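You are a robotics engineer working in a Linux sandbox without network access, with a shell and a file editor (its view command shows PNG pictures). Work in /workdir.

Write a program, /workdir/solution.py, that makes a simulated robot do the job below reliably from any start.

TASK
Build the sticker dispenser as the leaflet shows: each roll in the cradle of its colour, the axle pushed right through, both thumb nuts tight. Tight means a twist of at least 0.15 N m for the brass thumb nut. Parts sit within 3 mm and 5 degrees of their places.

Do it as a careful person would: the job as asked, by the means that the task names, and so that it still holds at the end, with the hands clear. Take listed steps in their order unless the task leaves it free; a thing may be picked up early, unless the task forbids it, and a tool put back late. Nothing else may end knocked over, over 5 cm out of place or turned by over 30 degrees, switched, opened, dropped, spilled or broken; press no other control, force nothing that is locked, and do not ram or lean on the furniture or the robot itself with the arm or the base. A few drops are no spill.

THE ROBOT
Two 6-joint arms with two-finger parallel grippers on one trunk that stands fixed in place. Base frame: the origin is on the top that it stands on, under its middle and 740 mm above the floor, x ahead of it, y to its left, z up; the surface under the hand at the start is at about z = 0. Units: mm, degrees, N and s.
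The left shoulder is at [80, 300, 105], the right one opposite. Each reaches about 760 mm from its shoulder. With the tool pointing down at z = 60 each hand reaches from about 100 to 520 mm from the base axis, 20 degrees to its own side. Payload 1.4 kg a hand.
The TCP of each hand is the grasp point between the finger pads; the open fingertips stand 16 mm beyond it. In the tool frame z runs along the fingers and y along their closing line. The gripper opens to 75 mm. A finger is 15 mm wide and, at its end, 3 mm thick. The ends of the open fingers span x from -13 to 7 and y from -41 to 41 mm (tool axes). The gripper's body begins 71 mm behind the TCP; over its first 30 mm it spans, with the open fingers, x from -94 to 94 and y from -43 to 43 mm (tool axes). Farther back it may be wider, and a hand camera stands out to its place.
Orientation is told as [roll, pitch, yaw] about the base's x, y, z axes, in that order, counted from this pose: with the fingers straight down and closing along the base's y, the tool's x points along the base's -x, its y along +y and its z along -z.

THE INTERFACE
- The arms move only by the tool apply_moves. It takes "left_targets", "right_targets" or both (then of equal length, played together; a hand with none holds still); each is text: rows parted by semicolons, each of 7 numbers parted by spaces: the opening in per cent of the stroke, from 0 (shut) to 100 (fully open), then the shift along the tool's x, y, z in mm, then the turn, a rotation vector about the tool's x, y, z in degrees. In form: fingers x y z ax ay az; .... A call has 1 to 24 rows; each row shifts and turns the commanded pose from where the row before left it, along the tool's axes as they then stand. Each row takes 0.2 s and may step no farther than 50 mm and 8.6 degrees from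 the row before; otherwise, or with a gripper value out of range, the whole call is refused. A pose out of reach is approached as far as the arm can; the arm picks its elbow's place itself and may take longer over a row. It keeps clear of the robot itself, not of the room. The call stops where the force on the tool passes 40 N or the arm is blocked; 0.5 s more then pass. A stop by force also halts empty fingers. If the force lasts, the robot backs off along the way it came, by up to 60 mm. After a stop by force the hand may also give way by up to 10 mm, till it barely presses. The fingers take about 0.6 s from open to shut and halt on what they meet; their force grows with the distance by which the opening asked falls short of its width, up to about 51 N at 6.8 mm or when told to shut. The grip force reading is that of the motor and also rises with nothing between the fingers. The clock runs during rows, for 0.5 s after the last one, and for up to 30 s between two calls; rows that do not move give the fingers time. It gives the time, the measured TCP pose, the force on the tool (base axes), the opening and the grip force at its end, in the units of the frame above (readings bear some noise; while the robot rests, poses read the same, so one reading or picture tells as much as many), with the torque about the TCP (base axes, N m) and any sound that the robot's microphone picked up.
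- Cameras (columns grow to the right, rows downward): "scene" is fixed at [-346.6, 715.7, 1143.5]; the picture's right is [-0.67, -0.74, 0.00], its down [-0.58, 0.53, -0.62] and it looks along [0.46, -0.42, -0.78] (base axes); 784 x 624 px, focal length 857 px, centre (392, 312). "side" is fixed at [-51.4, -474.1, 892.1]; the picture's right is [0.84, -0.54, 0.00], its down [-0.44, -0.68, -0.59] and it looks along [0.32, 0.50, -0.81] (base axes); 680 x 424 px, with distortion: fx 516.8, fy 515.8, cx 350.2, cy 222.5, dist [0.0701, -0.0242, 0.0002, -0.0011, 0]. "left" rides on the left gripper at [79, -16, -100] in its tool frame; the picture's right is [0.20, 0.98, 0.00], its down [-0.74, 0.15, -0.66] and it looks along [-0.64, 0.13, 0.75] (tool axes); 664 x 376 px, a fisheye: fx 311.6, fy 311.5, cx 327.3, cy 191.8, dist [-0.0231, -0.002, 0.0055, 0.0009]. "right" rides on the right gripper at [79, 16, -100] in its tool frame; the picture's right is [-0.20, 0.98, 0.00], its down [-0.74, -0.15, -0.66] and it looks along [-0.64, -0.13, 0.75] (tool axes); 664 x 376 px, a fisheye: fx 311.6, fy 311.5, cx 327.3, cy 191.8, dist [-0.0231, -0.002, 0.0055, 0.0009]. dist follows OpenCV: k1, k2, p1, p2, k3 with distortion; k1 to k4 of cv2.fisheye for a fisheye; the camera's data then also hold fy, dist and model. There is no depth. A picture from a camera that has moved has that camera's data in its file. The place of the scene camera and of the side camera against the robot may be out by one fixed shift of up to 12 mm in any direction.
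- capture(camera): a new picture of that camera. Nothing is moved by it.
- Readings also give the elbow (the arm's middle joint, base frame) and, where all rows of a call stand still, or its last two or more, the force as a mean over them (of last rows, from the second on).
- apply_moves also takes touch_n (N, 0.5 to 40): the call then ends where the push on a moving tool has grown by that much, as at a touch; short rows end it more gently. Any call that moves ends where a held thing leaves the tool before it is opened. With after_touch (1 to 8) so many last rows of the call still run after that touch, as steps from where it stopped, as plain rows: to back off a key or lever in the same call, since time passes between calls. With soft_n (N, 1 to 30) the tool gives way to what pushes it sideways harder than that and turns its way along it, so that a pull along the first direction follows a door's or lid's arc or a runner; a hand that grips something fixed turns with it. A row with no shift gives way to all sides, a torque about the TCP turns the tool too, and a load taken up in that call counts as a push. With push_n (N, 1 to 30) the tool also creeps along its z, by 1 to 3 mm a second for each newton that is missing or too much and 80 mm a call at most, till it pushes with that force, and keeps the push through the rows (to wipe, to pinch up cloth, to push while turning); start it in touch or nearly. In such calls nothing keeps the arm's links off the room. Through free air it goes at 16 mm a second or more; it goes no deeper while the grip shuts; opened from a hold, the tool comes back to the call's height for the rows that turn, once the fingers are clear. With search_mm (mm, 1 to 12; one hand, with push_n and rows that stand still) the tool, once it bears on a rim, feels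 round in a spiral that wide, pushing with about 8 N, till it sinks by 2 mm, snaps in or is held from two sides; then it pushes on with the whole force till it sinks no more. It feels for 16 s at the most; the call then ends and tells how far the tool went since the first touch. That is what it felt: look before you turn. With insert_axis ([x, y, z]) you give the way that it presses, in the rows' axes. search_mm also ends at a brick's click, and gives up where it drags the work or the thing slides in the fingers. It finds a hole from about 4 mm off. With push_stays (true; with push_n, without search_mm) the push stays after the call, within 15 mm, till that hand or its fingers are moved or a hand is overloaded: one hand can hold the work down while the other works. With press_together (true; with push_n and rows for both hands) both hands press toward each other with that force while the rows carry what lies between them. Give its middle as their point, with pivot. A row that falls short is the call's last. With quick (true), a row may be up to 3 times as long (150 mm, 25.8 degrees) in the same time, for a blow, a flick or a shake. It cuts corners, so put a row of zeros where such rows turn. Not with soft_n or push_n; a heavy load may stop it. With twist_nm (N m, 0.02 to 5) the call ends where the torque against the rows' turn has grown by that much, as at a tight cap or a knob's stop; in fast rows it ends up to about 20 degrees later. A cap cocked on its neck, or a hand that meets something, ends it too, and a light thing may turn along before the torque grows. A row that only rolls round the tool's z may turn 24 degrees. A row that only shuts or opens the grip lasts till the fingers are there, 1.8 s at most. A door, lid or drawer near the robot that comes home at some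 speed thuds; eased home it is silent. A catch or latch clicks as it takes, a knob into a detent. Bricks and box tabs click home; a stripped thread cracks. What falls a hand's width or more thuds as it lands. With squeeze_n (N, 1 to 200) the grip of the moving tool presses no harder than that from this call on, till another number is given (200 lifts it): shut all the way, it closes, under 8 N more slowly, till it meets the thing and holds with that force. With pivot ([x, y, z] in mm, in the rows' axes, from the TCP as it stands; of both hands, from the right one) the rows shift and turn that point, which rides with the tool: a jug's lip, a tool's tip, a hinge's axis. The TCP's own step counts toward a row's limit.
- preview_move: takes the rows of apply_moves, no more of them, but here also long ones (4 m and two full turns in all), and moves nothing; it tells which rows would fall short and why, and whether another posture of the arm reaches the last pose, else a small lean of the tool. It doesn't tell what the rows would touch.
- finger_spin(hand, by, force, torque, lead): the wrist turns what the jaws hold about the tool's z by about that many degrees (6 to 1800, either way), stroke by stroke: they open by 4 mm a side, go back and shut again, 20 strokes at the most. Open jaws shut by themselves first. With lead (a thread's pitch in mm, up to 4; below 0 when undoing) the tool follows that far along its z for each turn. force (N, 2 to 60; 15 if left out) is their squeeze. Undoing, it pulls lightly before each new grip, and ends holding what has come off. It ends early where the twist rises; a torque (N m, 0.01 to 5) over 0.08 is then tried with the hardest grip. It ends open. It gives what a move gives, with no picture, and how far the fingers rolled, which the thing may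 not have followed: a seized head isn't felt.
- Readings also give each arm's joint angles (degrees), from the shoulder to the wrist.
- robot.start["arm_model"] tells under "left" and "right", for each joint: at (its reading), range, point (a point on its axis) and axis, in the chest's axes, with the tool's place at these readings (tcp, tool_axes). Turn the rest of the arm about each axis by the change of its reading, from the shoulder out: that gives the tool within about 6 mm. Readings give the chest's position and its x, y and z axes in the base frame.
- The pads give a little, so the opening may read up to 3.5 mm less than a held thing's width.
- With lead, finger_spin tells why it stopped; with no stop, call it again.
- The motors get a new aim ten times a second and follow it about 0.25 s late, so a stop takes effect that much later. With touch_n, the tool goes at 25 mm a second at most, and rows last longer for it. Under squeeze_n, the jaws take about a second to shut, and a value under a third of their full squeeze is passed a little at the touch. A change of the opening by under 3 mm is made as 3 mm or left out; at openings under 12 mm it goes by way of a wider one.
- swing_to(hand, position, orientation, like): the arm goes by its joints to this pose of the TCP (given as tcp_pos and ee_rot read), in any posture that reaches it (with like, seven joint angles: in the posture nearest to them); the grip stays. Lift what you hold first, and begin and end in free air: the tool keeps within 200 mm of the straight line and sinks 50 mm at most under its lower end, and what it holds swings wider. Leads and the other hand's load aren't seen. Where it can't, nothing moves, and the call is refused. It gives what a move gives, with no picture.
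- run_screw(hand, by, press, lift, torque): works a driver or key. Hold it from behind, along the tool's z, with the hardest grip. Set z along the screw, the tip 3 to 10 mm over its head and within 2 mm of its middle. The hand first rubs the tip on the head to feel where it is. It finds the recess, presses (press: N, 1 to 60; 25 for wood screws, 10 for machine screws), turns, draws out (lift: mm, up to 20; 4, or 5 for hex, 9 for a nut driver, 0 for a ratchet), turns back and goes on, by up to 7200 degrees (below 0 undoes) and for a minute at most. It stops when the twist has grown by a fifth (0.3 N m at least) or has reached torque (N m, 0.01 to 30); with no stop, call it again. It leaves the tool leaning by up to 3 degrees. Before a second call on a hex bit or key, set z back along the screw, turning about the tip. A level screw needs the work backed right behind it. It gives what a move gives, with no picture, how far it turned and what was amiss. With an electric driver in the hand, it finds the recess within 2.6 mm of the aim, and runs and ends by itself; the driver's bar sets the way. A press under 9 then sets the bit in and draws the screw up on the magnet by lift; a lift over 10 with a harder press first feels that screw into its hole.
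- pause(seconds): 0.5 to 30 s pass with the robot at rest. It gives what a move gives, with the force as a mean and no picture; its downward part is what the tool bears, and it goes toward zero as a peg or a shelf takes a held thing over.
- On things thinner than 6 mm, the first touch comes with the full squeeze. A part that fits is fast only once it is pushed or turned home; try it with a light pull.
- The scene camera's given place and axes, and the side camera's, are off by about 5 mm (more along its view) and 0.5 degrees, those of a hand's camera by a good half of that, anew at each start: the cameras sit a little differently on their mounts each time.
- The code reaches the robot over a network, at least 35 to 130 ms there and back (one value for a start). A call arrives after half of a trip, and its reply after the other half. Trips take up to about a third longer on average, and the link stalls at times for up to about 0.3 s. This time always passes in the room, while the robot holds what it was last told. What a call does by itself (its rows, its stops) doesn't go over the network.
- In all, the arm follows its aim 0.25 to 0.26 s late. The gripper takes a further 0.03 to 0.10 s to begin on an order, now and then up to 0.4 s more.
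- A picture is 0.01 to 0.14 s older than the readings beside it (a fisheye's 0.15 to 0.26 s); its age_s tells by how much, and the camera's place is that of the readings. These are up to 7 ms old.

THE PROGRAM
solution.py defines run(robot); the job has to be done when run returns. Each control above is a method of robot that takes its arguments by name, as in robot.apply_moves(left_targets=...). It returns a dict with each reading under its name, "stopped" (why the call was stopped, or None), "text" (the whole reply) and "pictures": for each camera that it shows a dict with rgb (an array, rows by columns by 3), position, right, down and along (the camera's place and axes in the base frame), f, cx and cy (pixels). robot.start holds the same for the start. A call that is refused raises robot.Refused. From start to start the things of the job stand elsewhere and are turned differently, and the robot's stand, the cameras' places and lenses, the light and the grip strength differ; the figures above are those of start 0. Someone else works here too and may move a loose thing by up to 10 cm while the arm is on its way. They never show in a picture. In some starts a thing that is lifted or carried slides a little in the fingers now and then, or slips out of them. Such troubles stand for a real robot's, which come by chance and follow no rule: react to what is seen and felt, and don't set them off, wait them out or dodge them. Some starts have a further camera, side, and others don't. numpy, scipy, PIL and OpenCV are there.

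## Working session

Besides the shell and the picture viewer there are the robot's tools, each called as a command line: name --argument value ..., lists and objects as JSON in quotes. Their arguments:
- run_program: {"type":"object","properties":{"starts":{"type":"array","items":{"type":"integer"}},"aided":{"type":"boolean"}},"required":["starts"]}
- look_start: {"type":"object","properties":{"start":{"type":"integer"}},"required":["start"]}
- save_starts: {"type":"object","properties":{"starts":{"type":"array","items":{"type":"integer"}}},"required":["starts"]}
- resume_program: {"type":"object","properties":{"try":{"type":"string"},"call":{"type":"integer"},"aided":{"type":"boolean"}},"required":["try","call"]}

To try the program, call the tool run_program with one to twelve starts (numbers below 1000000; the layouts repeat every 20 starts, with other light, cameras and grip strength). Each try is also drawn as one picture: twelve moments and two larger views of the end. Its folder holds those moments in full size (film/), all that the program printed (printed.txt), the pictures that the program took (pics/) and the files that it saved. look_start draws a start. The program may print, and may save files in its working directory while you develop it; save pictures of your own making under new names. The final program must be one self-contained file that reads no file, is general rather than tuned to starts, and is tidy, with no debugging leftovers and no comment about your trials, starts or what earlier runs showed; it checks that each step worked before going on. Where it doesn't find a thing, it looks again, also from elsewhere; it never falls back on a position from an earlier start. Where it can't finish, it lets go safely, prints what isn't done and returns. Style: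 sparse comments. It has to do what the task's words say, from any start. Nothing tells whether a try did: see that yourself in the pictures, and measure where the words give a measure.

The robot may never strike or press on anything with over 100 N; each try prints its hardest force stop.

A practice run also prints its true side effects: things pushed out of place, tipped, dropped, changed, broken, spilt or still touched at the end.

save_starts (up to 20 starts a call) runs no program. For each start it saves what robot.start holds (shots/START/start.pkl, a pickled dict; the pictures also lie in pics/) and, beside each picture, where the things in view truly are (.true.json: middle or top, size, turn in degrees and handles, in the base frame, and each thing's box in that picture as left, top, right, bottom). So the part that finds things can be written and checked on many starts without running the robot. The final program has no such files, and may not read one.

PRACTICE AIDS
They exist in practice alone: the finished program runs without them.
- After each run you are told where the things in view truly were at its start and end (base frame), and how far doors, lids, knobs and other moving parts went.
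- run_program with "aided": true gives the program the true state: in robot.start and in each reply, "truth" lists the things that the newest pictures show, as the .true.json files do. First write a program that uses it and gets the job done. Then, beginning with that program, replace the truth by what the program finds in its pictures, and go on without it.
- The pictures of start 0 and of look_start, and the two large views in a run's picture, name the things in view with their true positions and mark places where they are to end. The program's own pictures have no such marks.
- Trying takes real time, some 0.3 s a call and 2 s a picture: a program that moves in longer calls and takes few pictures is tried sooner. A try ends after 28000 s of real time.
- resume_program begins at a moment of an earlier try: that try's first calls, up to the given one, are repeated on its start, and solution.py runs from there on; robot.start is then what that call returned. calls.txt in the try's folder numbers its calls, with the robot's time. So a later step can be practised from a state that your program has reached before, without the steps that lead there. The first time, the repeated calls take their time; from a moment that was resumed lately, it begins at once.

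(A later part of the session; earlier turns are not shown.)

```bash
cd /workdir; cat src/k_hands.py; cat src/g_parts.py
```

```text
# ---------------------------------------------------------------- finding, taking and setting down

class Workshop(Scene):
    def nearer(self, place):
        """The arms, the one whose foot is nearer to the place first."""
        return sorted(self.arms, key=lambda arm: norm(act(self.belief.base(), FOOT[arm.side]) - place))

    def glance(self, points, distance, seen=None, **wishes):
        """A view of the points by whichever arm can give one, or None."""
        for arm in self.nearer(np.mean(points, axis=0)):
            try:
                self.park(self.other(arm))
                return self.inspect(arm, points, distance, seen, **wishes)
            except Trouble:
                continue
        return None

    def record(self, part, T, views=()):
        T = part.at_rest(T)
        part.T, part.last, part.near = T, T, T[:3, 3]
        for view in views:
            view.blockers = [b for b in view.blockers if b[0] is not part.shape] + [(part.shape, T, 0.7)]
            view.open = {}

    def refit(self, part, views, T=None):
        """Corrects the pose of a resting part; False if the views do not show it there."""
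        T = part.T if T is None else T
        frame = pose(T[:3, 3])
        sigma = (3, 3, 1, 1.5, 1.5, 4) if len(views) == 1 else (3, 3, 3, 4, 4, 4)
        poses = around(T, frame, (6, 6, 0, 0, 0, 9), (1.5, 1.5, 1, 1, 1, 3))
        merit = search(views, part.shape, poses, 1.2, 100) - 0.004 * norm(poses[:, :3, 3] - T[:3, 3])
        fits = [align(views, part.shape, T, sigma, frame, (4, 3, 2, 2), start) for start in (T, poses[merit.argmax()])]
        merit, fit = max(((rating(part, views, fit, True), fit) for fit in fits), key=lambda found: found[0])
        if merit > LIKELY:
            self.record(part, part.nearest_twin(fit.T, T), views)
        return merit > LIKELY

    def gauge(self, part, views):
        """Measures how far a part in the row leans or has slid; False if the views do not show it in its seat."""
        frame, give = pose(act(part.goal, part.pivot)), np.array(part.give)
        starts = [frame @ nudge(k * give * (give == give.max())) @ inv(frame) @ part.goal for k in part.slips]
        fit = max((align(views, part.shape, part.goal, give, frame, (4, 3, 2, 2), start) for start in starts), key=lambda f: f.lead)
        if fit.lead > 2:
            self.record(part, fit.T, views)
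        return fit.lead > 2

    def study(self, part, T, expected=False):
        """Looks closely from two sides at what seems to be the part."""
        seen = []
        views = [view for view in (self.glance(act(T, part.skin[::5]), 200, seen) for _ in range(2)) if view]
        if part.in_row(T) and views and self.gauge(part, views):
            return True
        mark = act(T, part.mark)
        as_it_was = [(T[:3, :3], T[2, 3] - floors(mark, 0.01)[0])]
        found = [match(part, views, mark, 9, as_it_was, (-6, 0, 6), expected), match(part, views, mark, 12, part.rests)]
        if isinstance(part, Bar):
            found.append(trace(part, views, mark))
        elif max(merit for merit, _ in found) < 1.3 * SURE:
            found.append(match(part, views, mark, 12, part.askew, (0, 6, 12, 20)))
        merit, T = max(found, key=lambda f: f[0])
        if merit > SURE:
            self.record(part, T)
        return merit > SURE

    def find(self, part, views=()):
        """Searches ever farther from where the part was last known."""
        part.T, views, refuted = None, list(views), []
        if part.last is not None and self.study(part, part.last, True):
            return True
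        spots = sorted(box(np.linspace(-230, 190, 4), np.linspace(-400, 440, 6), [20]), key=lambda spot: norm(spot - part.near))
        near = part.near * (1, 1, 0) + 20 * Z
        for wanted, spot in [(1, near), (2, near)] + [(n, spot) for n in (1, 2) for spot in spots]:
            patch = spot + box((-75, 0, 75), (-75, 0, 75), [0])
            close = [view for view in views if norm(view.T[:3, 3] - spot) < 430]
            if sum(view.shows(patch).mean() > 0.75 for view in close) < wanted:
                view = self.glance(patch, 260, [unit(spot - view.T[:3, 3]) for view in close])
                if view is None:
                    continue
                views.append(view)
                close.append(view)
            elif part.colour:
                continue
            merit, T = detect(part, close[-3:], self.obstacles(), spot)
            if merit > LIKELY and all(norm(T[:3, 3] - place) > 10 for place in refuted):
                if self.study(part, T):
                    return True
                refuted.append(T[:3, 3])
        return False

    def fit_held(self, arm, views):
        """Finds how the part sits in the fingers, where it may have slid and tipped, and gives its pose."""
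        part, tool = arm.part, views[0].tool
        T, frame, sigma = tool @ arm.hold, tool @ pose((0, 0, 5)), (1, 0.4, 1.5, 0.5, 2, 0.5)

        def slid(starts, spans):
            guesses = []
            for start in starts:
                poses = around(start, frame, spans, (1, 1, 1, 1, 3, 1))
                slides, tilts = poses[:, :3, 3] - T[:3, 3], norm(turn_of(poses[:, :3, :3] @ T[:3, :3].T))
                odds = norm(slides * (0.004, 0.004, 0.002)) + 0.008 * np.maximum(slides[:, 2], 0) + 0.002 * tilts
                merits = search(views, part.shape, poses, 1.0, 120) - odds / len(starts) ** 0.5
                guesses.append((merits.max(), poses[merits.argmax()]))
            found = [align(views, part.shape, guess, sigma, frame, (3, 2, 2)) for _, guess in sorted(guesses, key=lambda g: -g[0])[:3]]
            return [fit for fit in found if arm.touches(inv(tool) @ fit.T)]

        def worth(fit):
            change = norm(gap(T, fit.T) * (1, 1, 1, 0.3, 0.3, 0.3))
            return fit.lead - min(7, 2.5 * change) - 0.15 * change

        fits = [align(views, part.shape, T, sigma, frame, (3, 2, 2)), *slid([T], (5, 0, 12, 0, 12, 0))]
        if max(fit.share for fit in fits) < 0.55:
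            fits += slid(around(up(T, -12), frame, (0, 0, 9, 0, 36, 0), (1, 1, 9, 1, 9, 1))[1:], (12, 0, 4, 0, 3, 0))
        fit = max(fits, key=worth)
        arm.sure = worth(fit) > 2
        if arm.sure:
            arm.hold = inv(tool) @ part.nearest_twin(fit.T, T)
        return tool @ arm.hold

    def see_held(self, arm, watched=False):
        return self.fit_held(arm, [self.look(hand) for hand in ([arm, self.other(arm)] if watched else [arm])])

    def watch(self, arm, points, along, poses):
        """Brings the other hand's camera to see points of the held part, clear of the poses that this will pass."""
        reserved = [arm.aim(T @ inv(arm.hold)) for T in poses]
        try:
            self.inspect(self.other(arm), points, 210, skip=arm.part.shape, along=along, reserved=reserved)
            return True
        except Trouble:
            self.park(self.other(arm))
            return False

    def pick(self, part, move, lift=25):
        arm, grip = move.arm, move.grip
        self.park(self.other(arm))
        part.T, arm.opening = move.start, grip.wide
        self.travel(arm, arm.aim(back(part.T @ grip.T, 42)))
        if not self.refit(part, [self.look(arm)]):
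            part.T = None
            raise Trouble(f'the {part.name} is not where it was')
        if not np.less(part.off(part.T, move.start), (4, 6)).all():
            raise Trouble(f'the {part.name} has moved')
        tool = part.T @ grip.T
        if arm.miss(back(tool, 42), 2, (0, 0, 0)) > 1:
            arm.line(back(tool, 30))
            arm.settle(back(tool, 30), (2, 2, 4), tries=1)
        arm.line(tool, rest=1)
        arm.line(tool) if arm.miss(tool, 2.5, (0, 0, 0)) > 1 else None
        slip = gap(np.eye(4), inv(arm.T) @ tool) * (1, 0, 1, 0, 1, 0)
        arm.set_opening(0, squeeze_n=part.squeeze)
        if not grip.width - min(4.5, grip.width / 2) < arm.width < grip.width + 2.5:
            part.T = None
            raise Trouble(f'the fingers did not close on the {part.name}')
        part.grip_width = arm.width
        arm.part, arm.grip, arm.hold = part, grip, nudge(slip) @ inv(grip.T)
        part.T = None
        if lift:
            lifted = up(arm.T, lift)
            arm.line(lifted)
            if lifted[2, 3] - arm.T[2, 3] > 10:
                arm.line(tool)
                self.release(arm)
                raise Trouble(f'the {part.name} does not come away')

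    def release(self, arm):
        part, arm.part = arm.part, None
        self.record(part, arm.T @ arm.hold)
        arm.set_opening(arm.grip.loose)
        arm.line(back(arm.T, 40), 8, rest=1)
        if not self.refit(part, [self.look(arm)]):
            part.T = None

    def pinch(self, part):
        """Closes the fingers on a seated part where it ought to stand, which rights and centres it, and lets go."""
        obstacles = self.obstacles(without=part)
        reaches = [Reach(self, arm, part, part.goal, True, obstacles, lambda tools: [], grips=part.pinches) for arm in self.arms]
        options = [(*reach.best(g), reach.arm, grip) for reach in reaches for g, grip in enumerate(part.pinches)]
        _, T, arm, grip = min(options, key=lambda option: option[0])
        if T is None:
            raise Trouble(f'no hand can set the {part.name} straight')
        tool = T @ grip.T
        arm.shunned.append(arm.aim(tool))
        self.park(self.other(arm))
        arm.opening = grip.wide
        self.travel(arm, arm.aim(back(tool, 42)))
        self.look(arm)
        arm.settle(back(tool, 20), (1.5, 0.8, 3))
        self.look(arm)
        arm.line(tool, rest=1)
        arm.set_opening(0, squeeze_n=7)
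        arm.set_opening(grip.wide)
        arm.line(back(tool, 42))
        self.record(part, part.goal)

    def bring(self, arm, T, within, points, watched=False):
        """Moves the held part in free air until the pictures show its points where they are at T."""
        arm.line(T @ inv(arm.hold))
        for _ in range(4):
            arm.settle(T @ inv(arm.hold), np.multiply(within, 0.85), act(arm.hold, points))
            if (abs(act(self.see_held(arm, watched), points) - act(T, points)) < within).all():
                return

    def leaving(self, arm, T):
        """The cost and the pose for leaving the part at T, as it now sits in the fingers."""
        grip = copy.copy(arm.grip)
        grip.T = inv(arm.hold)
        return Reach(self, arm, arm.part, T, False, self.obstacles(), grips=[grip]).best(0)

    def seat(self, arm, goal, heights, within, points=(0, 0, 0), watched=False, along=None, seated=(1.6, 1.6, 2.5), sunk=FAR):
        """Lowers the held part into its seat from the first height, and from the second if it got below that."""
        self.travel(arm, arm.aim(up(goal, heights[0] + 12) @ inv(arm.hold)))
        now, watching, height = self.see_held(arm), False, heights[0]
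        for attempt in range(5):
            if norm(turn_of((arm.hold @ arm.grip.T)[:3, :3])) > 8:
                goal = self.leaving(arm, goal)[1]
                if goal is None:
                    raise Trouble(f'the {arm.part.name} has tipped in the fingers')
                self.travel(arm, arm.aim(up(goal, heights[0] + 12) @ inv(arm.hold)))
                arm.grip = copy.copy(arm.grip)
                arm.grip.T, height = inv(arm.hold), heights[0]
            if not watching and (watched or attempt == 2 or not arm.sure):
                watching = self.watch(arm, act(now, arm.part.skin[::4]), along, [goal, up(goal, 70)])
                self.see_held(arm, watching)
            self.bring(arm, up(goal, height), within, points, watching)
            for wiggle in (False, True):
                pressed = up(goal, -3.5) @ inv(arm.hold)
                arm.shake(pressed, 1.3) if wiggle else arm.line(pressed, 4, rest=1)
                now = self.see_held(arm, watching)
                off = act(now, points) - act(goal, points)
                if (abs(off[..., :2]) < seated[:2]).all() and -sunk < off[..., 2].max() < seated[2]:
                    return
                if off[..., 2].max() > 14:
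                    break
            height = heights[int(off[..., 2].max() < heights[1] - 3)]
            arm.line(up(arm.T, max(3, height - off[..., 2].min())), 4)
        raise Trouble(f'the {arm.part.name} does not sit down')


# ---------------------------------------------------------------- the parts and the ways to hold them

class Grip:
    """A tool pose in a part's frame, with the point `at` between the pads, `depth` short of the fingertips."""

    def __init__(self, R, at, depth, width, wide, loose, cost=0.0):
        self.T = pose(np.asarray(at) - R @ (0, 0, 15.3 - depth), R)
        self.depth, self.width, self.wide, self.loose, self.cost = depth, width, wide, loose, cost


def spins(axis, step, flip=None):
    turns = turn(np.outer(np.arange(0, 360, step), axis))
    return poses_of((0, 0, 0), turns if flip is None else np.vstack([turns, turns @ turn(180 * flip)]))


def across(lean, yaw=90):
    """Fingers closing along x, leaning along y."""
    return turn(X * lean) @ attitude(0, 0, yaw)


def lying(tilt, height, step, last=180):
    """Ways to rest on a level top: tilted about x, turned about the vertical, the middle so high above it."""
    return [(turn(Z * yaw) @ turn(X * tilt), height) for yaw in range(0, last, step)]


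class Part:
    """T is the pose where the part rests, or None while it is unknown or in a hand; last is where it was last known to rest."""
    axis, colour, squeeze, rests, askew, pinches, slips = None, None, 200, (), (), (), (0, -0.7, 0.7, -1.4, 1.4)
    mark, pivot, tolerance, play = np.zeros(3), np.zeros(3), (2.4, 4.5), np.ones(3)

    def __init__(self, name, near, goal, colour=None):
        self.name, self.near, self.goal, self.colour = name, np.asarray(near, float), goal, colour or self.colour
        self.shape = copy.copy(self.shape)
        self.T = self.last = self.grip_width = None

    def nearest_twin(self, T, like):
        """Of the poses that look the same as T, the one that is turned most like another."""
        twins = T @ self.twins
        T = twins[np.einsum('kij,ij->k', twins[:, :3, :3], like[:3, :3]).argmax()]
        if self.axis is not None:
            T = T @ pose(R=turn(self.axis * (turn_of(T[:3, :3].T @ like[:3, :3]) @ self.axis)))
        return T

    def off(self, T, goal):
        T = self.nearest_twin(T, goal)
        return norm((act(T, self.mark) - act(goal, self.mark)) * self.play), norm(gap(goal, T)[3:])

    def in_row(self, T):
        return bool(self.pinches) and all(np.less(self.off(T, self.goal), (4.5, 10))) and abs(T - self.goal)[2, 3] < 1.5

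    def at_rest(self, T):
        return T

    def home(self):
        return self.T is not None and all(np.less(self.off(self.T, self.goal), self.tolerance))


class Plate(Part):
    shape, skin, twins, size = PLATE, PLATE.skin(6), spins(Z, 180), 3
    rests, tolerance = lying(90, 1.5, 10, 360) + lying(0, 24, 10), (2.2, 3.2)
    pivot, give = -20 * Z, (0.7, 0.4, 0.3, 5, 0.3, 0.5)
    pinches = [Grip(attitude(0, lean, 0), (36.5 - lean / 10, 0, lean / 10 - 6), 5, 3, 22, 22) for lean in (0, 10, 20, 30)]
    grips = [Grip(attitude(0, lean, 0), (0, 0, 13), depth, 3, 22, 16, (11 - depth) / 3)
             for lean in range(-50, 51, 10) for depth in (11, 5)]


class Roll(Part):
    shape, skin, twins, size, axis, squeeze = ROLL, ROLL.skin(7), spins(Y, 15, Z), 22, Y, 25
    rests, tolerance, play = lying(0, 27.5, 15) + lying(90, 11, 180), (2.1, 3.5), np.array([0.6, 1, 0.6])
    give, pinches = (1, 2.5, 0.7, 2, 0.3, 2), [Grip(DOWN, (0, 0, 27.5), 8, 22, 32.5, 32.5)]
    askew = lying(20, 29, 20, 360) + lying(45, 27, 30, 360) + lying(70, 20, 60, 360)
    grips = [Grip(across(lean), across(lean) @ (0.5 + depth / 4, 0, 0), depth, 55, 73, 64, (17 - depth) / 5)
             for lean in range(-60, 61, 10) for depth in (17, 14, 11, 7)]
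    grips += [Grip(DOWN, (0, 0, 20), 12, 22, 38, 29, 4.0)]


class Axle(Part):
    shape, skin, twins, size, axis, colour = AXLE, AXLE.skin(7), spins(Y, 10), 8, Y, 'red'
    rests, mark, tip, give, slack = lying(-1.5, 7, 4, 360), -112 * Y, 123 * Y, (1, 5, 0.8, 0.3, 0.1, 0.4), 1.6
    slips = np.arange(1.4, -8, -0.7)
    grips = [Grip(across(lean, yaw), (0, y, 0), depth, 19.6, 36, 32, abs(y + 112) / 6 + (12 - depth) / 4)
             for lean in range(-50, 51, 10) for yaw in (90, -90) for y in (-112, -115) for depth in (12, 8)]
    grips += [Grip(across(lean, yaw), (0, -15, 0), depth, 7.7, 26, 22, (13 - depth) / 5)
              for lean in range(-40, 41, 20) for yaw in (90, -90) for depth in (13, 6)]

    def knob_on_line(self, T):
        x, y, z = act(T, self.mark)
        return SLOTS[0] - 235 < y < SLOTS[0] and np.hypot(x, z - AXLE_LEVEL) < 12

    def in_row(self, T):
        if T is None:
            return False
        x, y, z = act(T, self.tip)
        return self.knob_on_line(T) or SLOTS[0] - 3 < y < SLOTS[-1] + 40 and np.hypot(x, z - AXLE_LEVEL) < 16 and T[1, 1] > 0.98

    def at_rest(self, T):
        """Only the plates can hold the knob on the row's line, and they hide the shaft."""
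        return pose(act(T, self.mark) - self.mark, self.nearest_twin(self.goal, T)[:3, :3]) if self.knob_on_line(T) else T

    def home(self):
        """The first plate, if it stands upright, keeps the knob from going too far."""
        return self.in_row(self.T) and (self.T - self.goal)[1, 3] > -self.slack


class Bar(Part):
    shape, skin, twins, colour = BAR, BAR.skin(7), spins(Z, 180, Y), 'steel'
    grips = [Grip(across(lean), (0, y, 0), depth, 20, 38, 28, abs(y) / 40 + (12 - depth) / 5)
             for lean in range(-40, 41, 10) for y in (0, -30, 30) for depth in (12, 2)]
    grips += [Grip(turn(Y * 90) @ across(lean), (0, 0, 0), 2, 4.6, 24, 22, 1.0) for lean in range(-40, 41, 10)]


class Nut(Part):
    shape, skin, twins, size, axis, colour, squeeze = NUT, NUT.skin(4), spins(Z, 15, X), 12, Z, 'brass', 25
    rests, tolerance, runs_free, tight = lying(0, 6, 180) + lying(90, 11, 20), (2.8, 8.0), False, False
    askew = lying(20, 9, 45, 360) + lying(45, 12, 30, 360) + lying(70, 12, 30, 360)
    grips = [Grip(attitude(0, lean, 0), (0, 0, 0), 4.5 - abs(lean) / 15, 22, 40, 34) for lean in range(-50, 51, 10)]
    grips += [Grip(attitude(0, lean, 0), (0, 0, 0), 5, 22, 38, 32, 2.0) for lean in (-90, -80, -65, 65, 80)]
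    grips += [Grip(attitude(0, lean, 0), attitude(0, lean, 0) @ (4, 0, 0), 0.5, 22, 38, 32, 2.0) for lean in (-55, -45)]
    grips += [Grip(attitude(0, lean, 0), (0, 0, 0), -abs(lean) / 30, 22, 32, 30, 2.5) for lean in range(-45, 46, 15)]
    grips += [Grip(attitude(0, lean, 0), (0, 0, 0), 2.5, 22, 30, 29, 3.5) for lean in (-90, -80, -65, 65, 80)]

    def started(self):
        return self.T is not None and norm((self.T - self.goal)[:2, 3]) < 7 and -4 < (self.T - self.goal)[2, 3] < 12

    def home(self):
        return self.tight and super().home()
```

```bash
cd /workdir; cat src/d_models.py; cat src/j_plan.py; cat src/h_find.py
```

```text
# ---------------------------------------------------------------- shapes
# Places are in the kit's frame: origin under the middle of the cradles, y along the axle, z up from the table.

BOARD_TOP, SLOT_FLOOR, WEDGE_TOP, AXLE_LEVEL, SHOULDER_TOP, STUD_TOP = 12.0, 22.0, 37.0, 57.5, 37.8, 51.8
BOARD_X, BOARD_Y, BASE_X, BASE_Y = (-139.5, 178.5), (-439.5, 439.5), (-75.6, 49.5), (-129.6, 129.6)
SLOTS = 33.0 * np.arange(-3, 4)
CRADLES = dict(zip(('orange', 'red', 'blue', 'green', 'yellow', 'purple'), 33.0 * (np.arange(6) - 2.5)))
STUDS = np.array([(-62.0, -114.0), (-62.0, 114.0)])
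RACK = [np.array([60.0, 176.0 + 39 * k, 36.0]) for k in range(7)]
AXLE_REST, BAR_REST = (130.0, 0.0, 27.5), (-80.0, 295.0, 26.6)
PEGS = [(-100.0, -260.0), (-100.0, -340.0)]
CHOCKS = list(itertools.product((-15.0, 95.0), (-215.0, -300.0, -385.0)))
KNUCKLE = -10.4


def on_base(place, within=0.0):
    return BASE_X[0] - within < place[0] < BASE_X[1] + within and abs(place[1]) < BASE_Y[1] + within


def mirrored(outline, middle=0.0):
    return [[(middle + s * x, z) for x, z in outline] for s in (1, -1)]


def build_base():
    """The base's lower edges are left out, since its shadow blurs them."""
    base = Shape().solid(box(BASE_X, BASE_Y, (BOARD_TOP, 21.6)), DARK, 2).solid(box((-46, 46), (-113, 113), (19, 29.6)))
    base.rows = [row for row in base.rows if base.corners[list(row[:2]), 2].max() > BOARD_TOP]
    for y in CRADLES.values():
        for outline in mirrored([(9.8, 29.85), (25.9, 30.1), (25.9, 36.9), (19.4, 36.8)]):
            base.solid(prism(outline, (y - 11, y + 11)), VIVID, 2)
    for x, y in STUDS:
        base.solid(lathe((x, y, 0), Z, [(21.6, 7), (SHOULDER_TOP, 7)], 24), PLAIN, 1.5, True)
        base.solid(lathe((x, y, 0), Z, [(SHOULDER_TOP - 1, 3), (49.6, 3), (STUD_TOP, 2)], 16), PLAIN, 1)
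    return base.done()


def build_board():
    board = Shape().solid(box(BOARD_X, BOARD_Y, (BOARD_TOP - 0.3, BOARD_TOP)), PLAIN, 6, hides=False)
    for x, y in CHOCKS:
        for outline in mirrored([(10, 12), (25.5, 12), (25.5, 19.3), (19.4, 18.5)], x):
            board.solid(prism(outline, (y - 10.8, y + 10.8)), VIVID, 3)
    for x in (35, 85):
        board.solid(box((x - 4.8, x + 4.8), (162, 424), (BOARD_TOP, 22)), VIVID, 3)
    for y in (-60, 80):
        for outline in mirrored([(0, 12), (16, 12), (16, 29.2), (5.3, 29.2), (0, 22)], 130):
            board.solid(prism(outline, (y - 4.85, y + 4.85)), VIVID, 2)
    for y in (220, 370):
        board.solid(box((-99.6, -60.4), (y - 4.5, y + 4.5), (BOARD_TOP, 24.2)), VIVID, 2)
    return board.done()


def build_surroundings():
    """The table and the board, both a little low so that fingers may skim them; pegs, leaflet, tray, wall and shelves."""
    room = Shape().solid(box((-900, 900), (-1200, 1200), (-50, -3))).solid(box(BOARD_X, BOARD_Y, (-3, BOARD_TOP - 3)))
    for x, y in PEGS:
        room.solid(lathe((x, y, 0), Z, [(BOARD_TOP - 3, 2.3), (20, 2.3)], 8))
    room.solid(prism([(183, 0), (235, 290), (330, 290), (330, 0)], (-225, 225)))
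    room.solid(box((-900, 900), (-790, -690), (0, 1200))).solid(box((400, 900), (-690, 700), (0, 1200)))
    return room.solid(box((-185, 200), (-680, -463), (0, 62))).done()


def build_plate():
    outline = sum(mirrored([(38, -24), (40, -20.6), (40, -8.3), (16, 24)]), [])
    plate = Shape().solid(prism(outline, (-1.5, 1.5)), PLAIN, 2, True)
    for s in (1, -1):
        plate.rim(ring((0, 1.5 * s, 11.5), Y, 4.9, 16), s * Y, PLAIN)
        for x, z, facing in ((16, 24, (0.45, 0, 0.9)), (40, -8.3, (0.95, 0, 0.3))):
            plate.rim(np.linspace((s * x, -0.7, z), (s * x, 0.7, z), 6), np.multiply(facing, (s, 1, 1)), PLAIN)
    return plate.done()


def build_roll():
    roll = Shape().solid(lathe((0, 0, 0), Y, [(-11, 27.85), (11, 27.85)], 48), PLAIN, 3, True)
    for s in (1, -1):
        roll.rim(ring((0, 11 * s, 0), Y, 12.7, 20), s * Y, PLAIN)
        roll.paint(lathe((0, 11 * s, 0), Y, [(0, 17), (0, 24)], 16), s * Y)
    return roll.paint(ring((0, 0, 0), Y, 27.85), ring((0, 0, 0), Y, 1)).done()


def build_axle():
    axle = Shape().solid(lathe((0, 0, 0), Y, [(-103, 3.85), (116.5, 3.85), (123, 1.6)], 16), PLAIN, 2)
    axle.solid(lathe((0, 0, 0), Y, [(-122.3, 9.8), (-101.6, 9.8)], 32), VIVID, 1.5)
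    for y in (-118, -112, -106):
        axle.paint(ring((0, y, 0), Y, 9.8, 20), ring((0, 0, 0), Y, 1, 20))
    return axle.done()


def build_bar():
    bar = Shape().solid(box((-10, 10), (-126, 126), (-2.3, 2.3)), PLAIN, 2.5, True)
    for y, s in itertools.product((-114, 114), (1, -1)):
        bar.rim(ring((0, y, 2.3 * s), Z, 3.55, 20), s * Z, PLAIN)
    for side in (10 * X, -10 * X, 2.3 * Z, -2.3 * Z):
        bar.paint(side + np.outer(range(-105, 106, 15), Y), side)
    return bar.done()


def build_nut():
    nut = Shape().solid(lathe((0, 0, 0), Z, [(-6, 11), (6, 11)], 40), PLAIN, 1.5, True)
    for s in (1, -1):
        nut.rim(ring((0, 0, 6 * s), Z, 3, 12), s * Z, PLAIN)
        nut.paint(lathe((0, 0, 6 * s), Z, [(0, 6), (0, 9)], 12), s * Z)
    return nut.paint(ring((0, 0, 0), Z, 11, 24), ring((0, 0, 0), Z, 1, 24)).done()


def build_finger(way, near):
    """A finger whose pad lies in y = 0; the one on the camera's side has a thicker root."""
    tip = [(6.2, 0, 15.3), (-4.6, 0, 15.3), (6.2, 2.9, 15.3), (-4.6, 2, 15.3), (-18.5, 0.3, 1.4)]
    middle = [(6, 0.6, KNUCKLE), (-27.5, 0.6, KNUCKLE), (6, 7.5, KNUCKLE), (-27.5, 5, KNUCKLE)]
    root = [(8.9, 3.8, -56), (-69, 3.8, -56), (8.9, 26.2, -62) if near else (8.9, 21.6, -53.4), (-69, 15, -56)]
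    finger = Shape().solid(np.array(tip + middle) * [1, way, 1], DARK, 1).solid(np.array(middle + root) * [1, way, 1], DARK, 1.5)
    return finger.solid(box((-60, 10), (2 * way, 24 * way), (-75, -60 if near else -55))).done()


BASE, BOARD, ROOM = build_base(), build_board(), build_surroundings()
PALM = Shape().solid(box((-94, 10), (-46, 46), (-101, -68))).solid(lathe((-44, 0, 0), Z, [(-190, 36), (-101, 36)], 10)).done()
HEEL = np.array([(x, y, z) for x, z in ((-50, -33), (-60, -41), (-70, -46), (-81, -50), (-92, -52.5), (-92, -64)) for y in (1, 9, 17)])
CAMERA_BODY = Shape().solid(prism([(0, -101), (0, -125), (80, -135), (104, -108), (88, -86), (55, -90)], (-40, 40))).done()
PLATE, ROLL, AXLE, BAR, NUT = build_plate(), build_roll(), build_axle(), build_bar(), build_nut()


# ---------------------------------------------------------------- choosing hand and grip

def stretch(q):
    """The cost of a nearly straight elbow, at which the arm sags and misses most."""
    return (np.maximum(0, 60 - q[..., 2]) / 12) ** 2


class Reach:
    """How well an arm can take or leave a part at one place, for each of the part's grips."""

    def __init__(self, scene, arm, part, T, taking, obstacles, passing=lambda tools: [up(tools, 25)], extra=lambda tools: 0, grips=None):
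        self.scene, self.arm, self.grips, self.taking, self.obstacles = scene, arm, grips or part.grips, taking, obstacles
        self.places = T @ part.twins
        tools = self.places[:, None] @ np.array([grip.T for grip in self.grips])
        self.qs, spares = scene.belief.readings(arm.side, np.array([tools, back(tools, 42), *passing(tools)]))
        spares = spares.min(0)
        lean = np.degrees(np.arccos(np.clip(-tools[..., 2, 2], -1, 1)))
        self.costs = (lean / 30) ** 2 + (np.maximum(0, 11 - spares) / 7) ** 2 + 0.2 * (self.qs[0, ..., 5] / 118) ** 2
        self.costs += stretch(self.qs[0]) * (0.4 if taking else 1) + extra(tools)
        self.costs += sum(1.5 * np.exp(-(abs(self.qs[0] - q).max(-1) / 14) ** 2) for q in arm.shunned)
        self.costs[(spares < 1.5) | (lean > 80)] = np.inf
        self.known = {}

    def best(self, g):
        """The cost of grip g, with the part's pose that goes with it."""
        if g not in self.known:
            grip, best, least = self.grips[g], (np.inf, None), -1.5 * self.taking
            for k in np.argsort(self.costs[:, g])[:16]:
                if self.costs[k, g] >= best[0]:
                    break
                room = self.scene.clearance(self.arm, self.qs[0, k, g], self.obstacles, grip.width) if grip.width > 50 else FAR
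                for q in [self.qs[0, k, g], self.qs[:2, k, g].mean(0), *self.qs[1:, k, g]]:
                    if room > least:
                        room = min(room, self.scene.clearance(self.arm, q, self.obstacles, grip.wide if self.taking else grip.loose))
                cost = self.costs[k, g] + (max(0, 5 - room) / 3) ** 2 + 4 * (room < 0)
                cost += max(0, 8 - own_room(self.arm.side, self.qs[0, k, g])) / 6
                if room > least and cost < best[0] and self.arm.allowed(self.qs[0, k, g]):
                    best = cost, self.places[k]
            self.known[g] = best
        return self.known[g]


class Move:
    def __init__(self, cost=np.inf, arm=None, grip=None, start=None, end=None):
        self.cost, self.arm, self.grip, self.start, self.end, self.final = cost, arm, grip, start, end, True


def least_costs(take, leave):
    return take.costs.min(0) + leave.costs.min(0) + [grip.cost for grip in take.grips]


def link(take, leave, below=np.inf):
    """The cheapest move by one grip from one place to the other."""
    best, least = Move(), least_costs(take, leave)
    for g in np.argsort(least):
        if least[g] >= min(best.cost, below):
            break
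        if take.best(g)[0] < np.inf:
            cost = take.best(g)[0] + leave.best(g)[0] + take.grips[g].cost
            if cost < best.cost:
                best = Move(cost, take.arm, take.grips[g], take.best(g)[1], leave.best(g)[1])
    return best


def plan(scene, part, goal, stations, detour=3.0, **ending):
    """The first move toward the goal, directly or by way of a station where the part is gripped anew."""
    obstacles = scene.obstacles(without=part)
    takes = [Reach(scene, arm, part, part.T, True, obstacles) for arm in scene.arms]
    ends = [Reach(scene, arm, part, goal, False, obstacles, **ending) for arm in scene.arms]
    move = min((link(take, end) for take, end in zip(takes, ends)), key=lambda m: m.cost)
    cost, relays = move.cost, []
    for station in stations if cost > detour + 0.5 else ():
        leaves = [Reach(scene, arm, part, station, False, obstacles) for arm in scene.arms]
        for (take, leave), (again, end) in itertools.product(zip(takes, leaves), zip(leaves, ends)):
            again = copy.copy(again)
            again.taking, again.known = True, {}
            relays.append((least_costs(take, leave).min() + least_costs(again, end).min() + detour, take, leave, again, end))
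    for least, take, leave, again, end in sorted(relays, key=lambda r: r[0])[:40]:
        if least < cost - 0.2:
            first = link(take, leave, cost - detour)
            both = first.cost + detour + (link(again, end, cost - detour - first.cost).cost if first.arm else 0)
            if both < cost:
                move, cost, first.final = first, both, False
    if move.arm is None and relays:
        move = min((link(take, leave) for _, take, leave, _, _ in relays[::2]), key=lambda m: m.cost)
        move.final = False
    if move.arm is None:
        raise Trouble(f'no hand can bring the {part.name} to its place')
    return move


# ---------------------------------------------------------------- finding a part in pictures

AREA_X, AREA_Y, SURE, LIKELY = (-330, 290), (-475, 520), 0.48, 0.33


def floors(place, within):
    """The levels that a thing near this place may rest on."""
    inside = min(place[0] - BOARD_X[0], BOARD_X[1] - place[0], BOARD_Y[1] - abs(place[1]))
    return [BOARD_TOP] * int(inside > -within) + [0.0] * int(inside < within) + [SLOT_FLOOR, 30.0] * int(on_base(place, within))


def colour_leads(part, views, level, count):
    """Places at this level where the views agree on the part's colour, the best first."""
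    xs, ys = np.arange(*AREA_X, 3.0), np.arange(*AREA_Y, 3.0)
    grid = np.stack(np.meshgrid(xs, ys, [level], indexing='ij'), -1)[:, :, 0]
    total, seen = 0, 0
    for view in views:
        if level not in view.open:
            coarse = view.shows(grid[::3, ::3].reshape(-1, 3)).reshape(grid[::3, ::3].shape[:2])
            pixels = view.pixels(grid)
            view.open[level] = pixels, np.kron(coarse, np.ones((3, 3)))[:len(xs), :len(ys)] * view.inside(pixels)
        pixels, shown = view.open[level]
        total += np.sqrt(cv2.GaussianBlur(view.colours(pixels, view.tint(part.colour)) * shown, (0, 0), part.size / 6))
        seen += np.sqrt(cv2.GaussianBlur(shown, (0, 0), part.size / 6))
    glow, leads = total / (seen + 0.5), []
    while len(leads) < count and glow.max() > 0.25:
        leads.append(grid[np.unravel_index(glow.argmax(), glow.shape)])
        glow[norm(grid - leads[-1]) < 1.6 * part.size + 10] = 0
    return leads


def rating(part, views, fit, expected=False):
    """How well a fit bears out that the part is there, from 0 to 1. Where it is expected, a washed-out colour will do."""
    edges = fit.share * fit.count / (fit.count + 8)
    if part.colour is None:
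        return edges
    colour = min(1, coloured(views, part.shape, fit.T[None], part.colour)[0] / 0.55)
    return edges * (0.75 + 0.25 * colour if expected or isinstance(part, Axle) else colour)


def match(part, views, place, span, rests, heights=(0,), expected=False):
    """The best rated pose of the part near a place, and its rating."""
    step = 3.0 if span < 20 else 4.0
    offsets = np.arange(-span, span + 1, step)
    shifts = np.vstack([(0, 0, 0), box(offsets, offsets, heights)])
    views = [view for view in views if view.inside(view.pixels(place), -20)]
    guesses = []
    for level, (R, height) in itertools.product(floors(place, span + 10), rests):
        poses = poses_of((*(place - R @ part.mark)[:2], level + height) + shifts, R)
        merit = search(views, part.shape, poses, 2, 70)
        if part.colour:
            merit *= 0.2 + coloured(views, part.shape, poses, part.colour)
        guesses.append((merit.max(), poses[merit.argmax()]))
    best = (0.0, None)
    for _, T in sorted(guesses, key=lambda guess: -guess[0])[:4] if views else ():
        fit = align(views, part.shape, T, (4, 4, 2, 5, 5, 8), pose(T[:3, 3]), (5, 4, 3, 2, 2))
        best = max(best, (rating(part, views, fit, expected), fit.T), key=lambda found: found[0])
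    return best


def trace(bar, views, about):
    """Finds the bar, however it lies, as a line of places that have its colour in the last two views."""
    cloud = about * (1, 1, 0) + box(np.arange(-180, 181, 3), np.arange(-180, 181, 3), np.arange(3, 60, 4))
    for view in views[-2:]:
        cloud = cloud[view.colours(view.pixels(cloud), view.tint(bar.colour)) > 0.5]
        cloud = cloud[view.shows(cloud)]
    best, dice = (0.0, None), np.random.default_rng(0)
    for _ in range(3):
        if len(cloud) < 30 or not views or best[0] > 1.3 * SURE:
            break
        on_line = max((off_segment(cloud, *dice.choice(cloud, 2, replace=False)) < 11 for _ in range(200)), key=np.sum)
        middle = cloud[on_line].mean(0)
        along = np.linalg.svd(cloud[on_line] - middle, full_matrices=False)[2][0]
        side = unit(np.cross(along, Z))
        flat = pose(middle, np.c_[side, along, np.cross(side, along)])
        for roll, odds in ((0, 1), (90, 0.95), (30, 0.8), (60, 0.8), (120, 0.8), (150, 0.8)):
            T = flat @ pose(R=turn(Y * roll))
            for spans in ((6, 0, 9, 3, 0, 2), (0, 90, 0, 0, 0, 0), (3, 6, 3, 1, 0, 1), (0, 30, 0, 0, 0, 0)):
                poses = around(T, T @ pose(R=turn(-Y * roll)), spans, (1.5, 1.5, 1.5, 1, 1, 1))
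                T = poses[search(views, bar.shape, poses, 1.2, 150).argmax()]
                fit = align(views, bar.shape, T, (3, 4, 3, 2, 4, 2), T, (3, 2, 2))
                T = fit.T
            best = max(best, (odds * rating(bar, views, fit), fit.T), key=lambda found: found[0])
        cloud = cloud[~on_line]
    return best


def detect(part, views, obstacles, about):
    """Looks for the part by its colour, or tile by tile about a place; gives the rating and the pose."""
    if isinstance(part, Bar):
        return trace(part, views, about)
    if part.colour:
        leads = [(lead, part.size / 2 + 6) for lead in colour_leads(part, views, 6 + 1.2 * part.size, 7)]
    else:
        leads = [(about + shift, 28) for shift in sorted(box((-60, 0, 60), (-60, 0, 60), [0]), key=norm)]
    best = (0.0, None)
    for askew in (False, True):
        for place, span in leads:
            if best[0] < 1.3 * SURE and (part.askew or not askew):
                rests, heights = (part.askew, (0, 6, 12)) if askew else (part.rests, (0,))
                merit, T = match(part, views, place, span, rests, heights)
                if T is not None and merit > best[0] + 0.05 * askew and obstacles.clearance(act(T, part.skin)) > -2.5:
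                    best = merit, T
    return best
```

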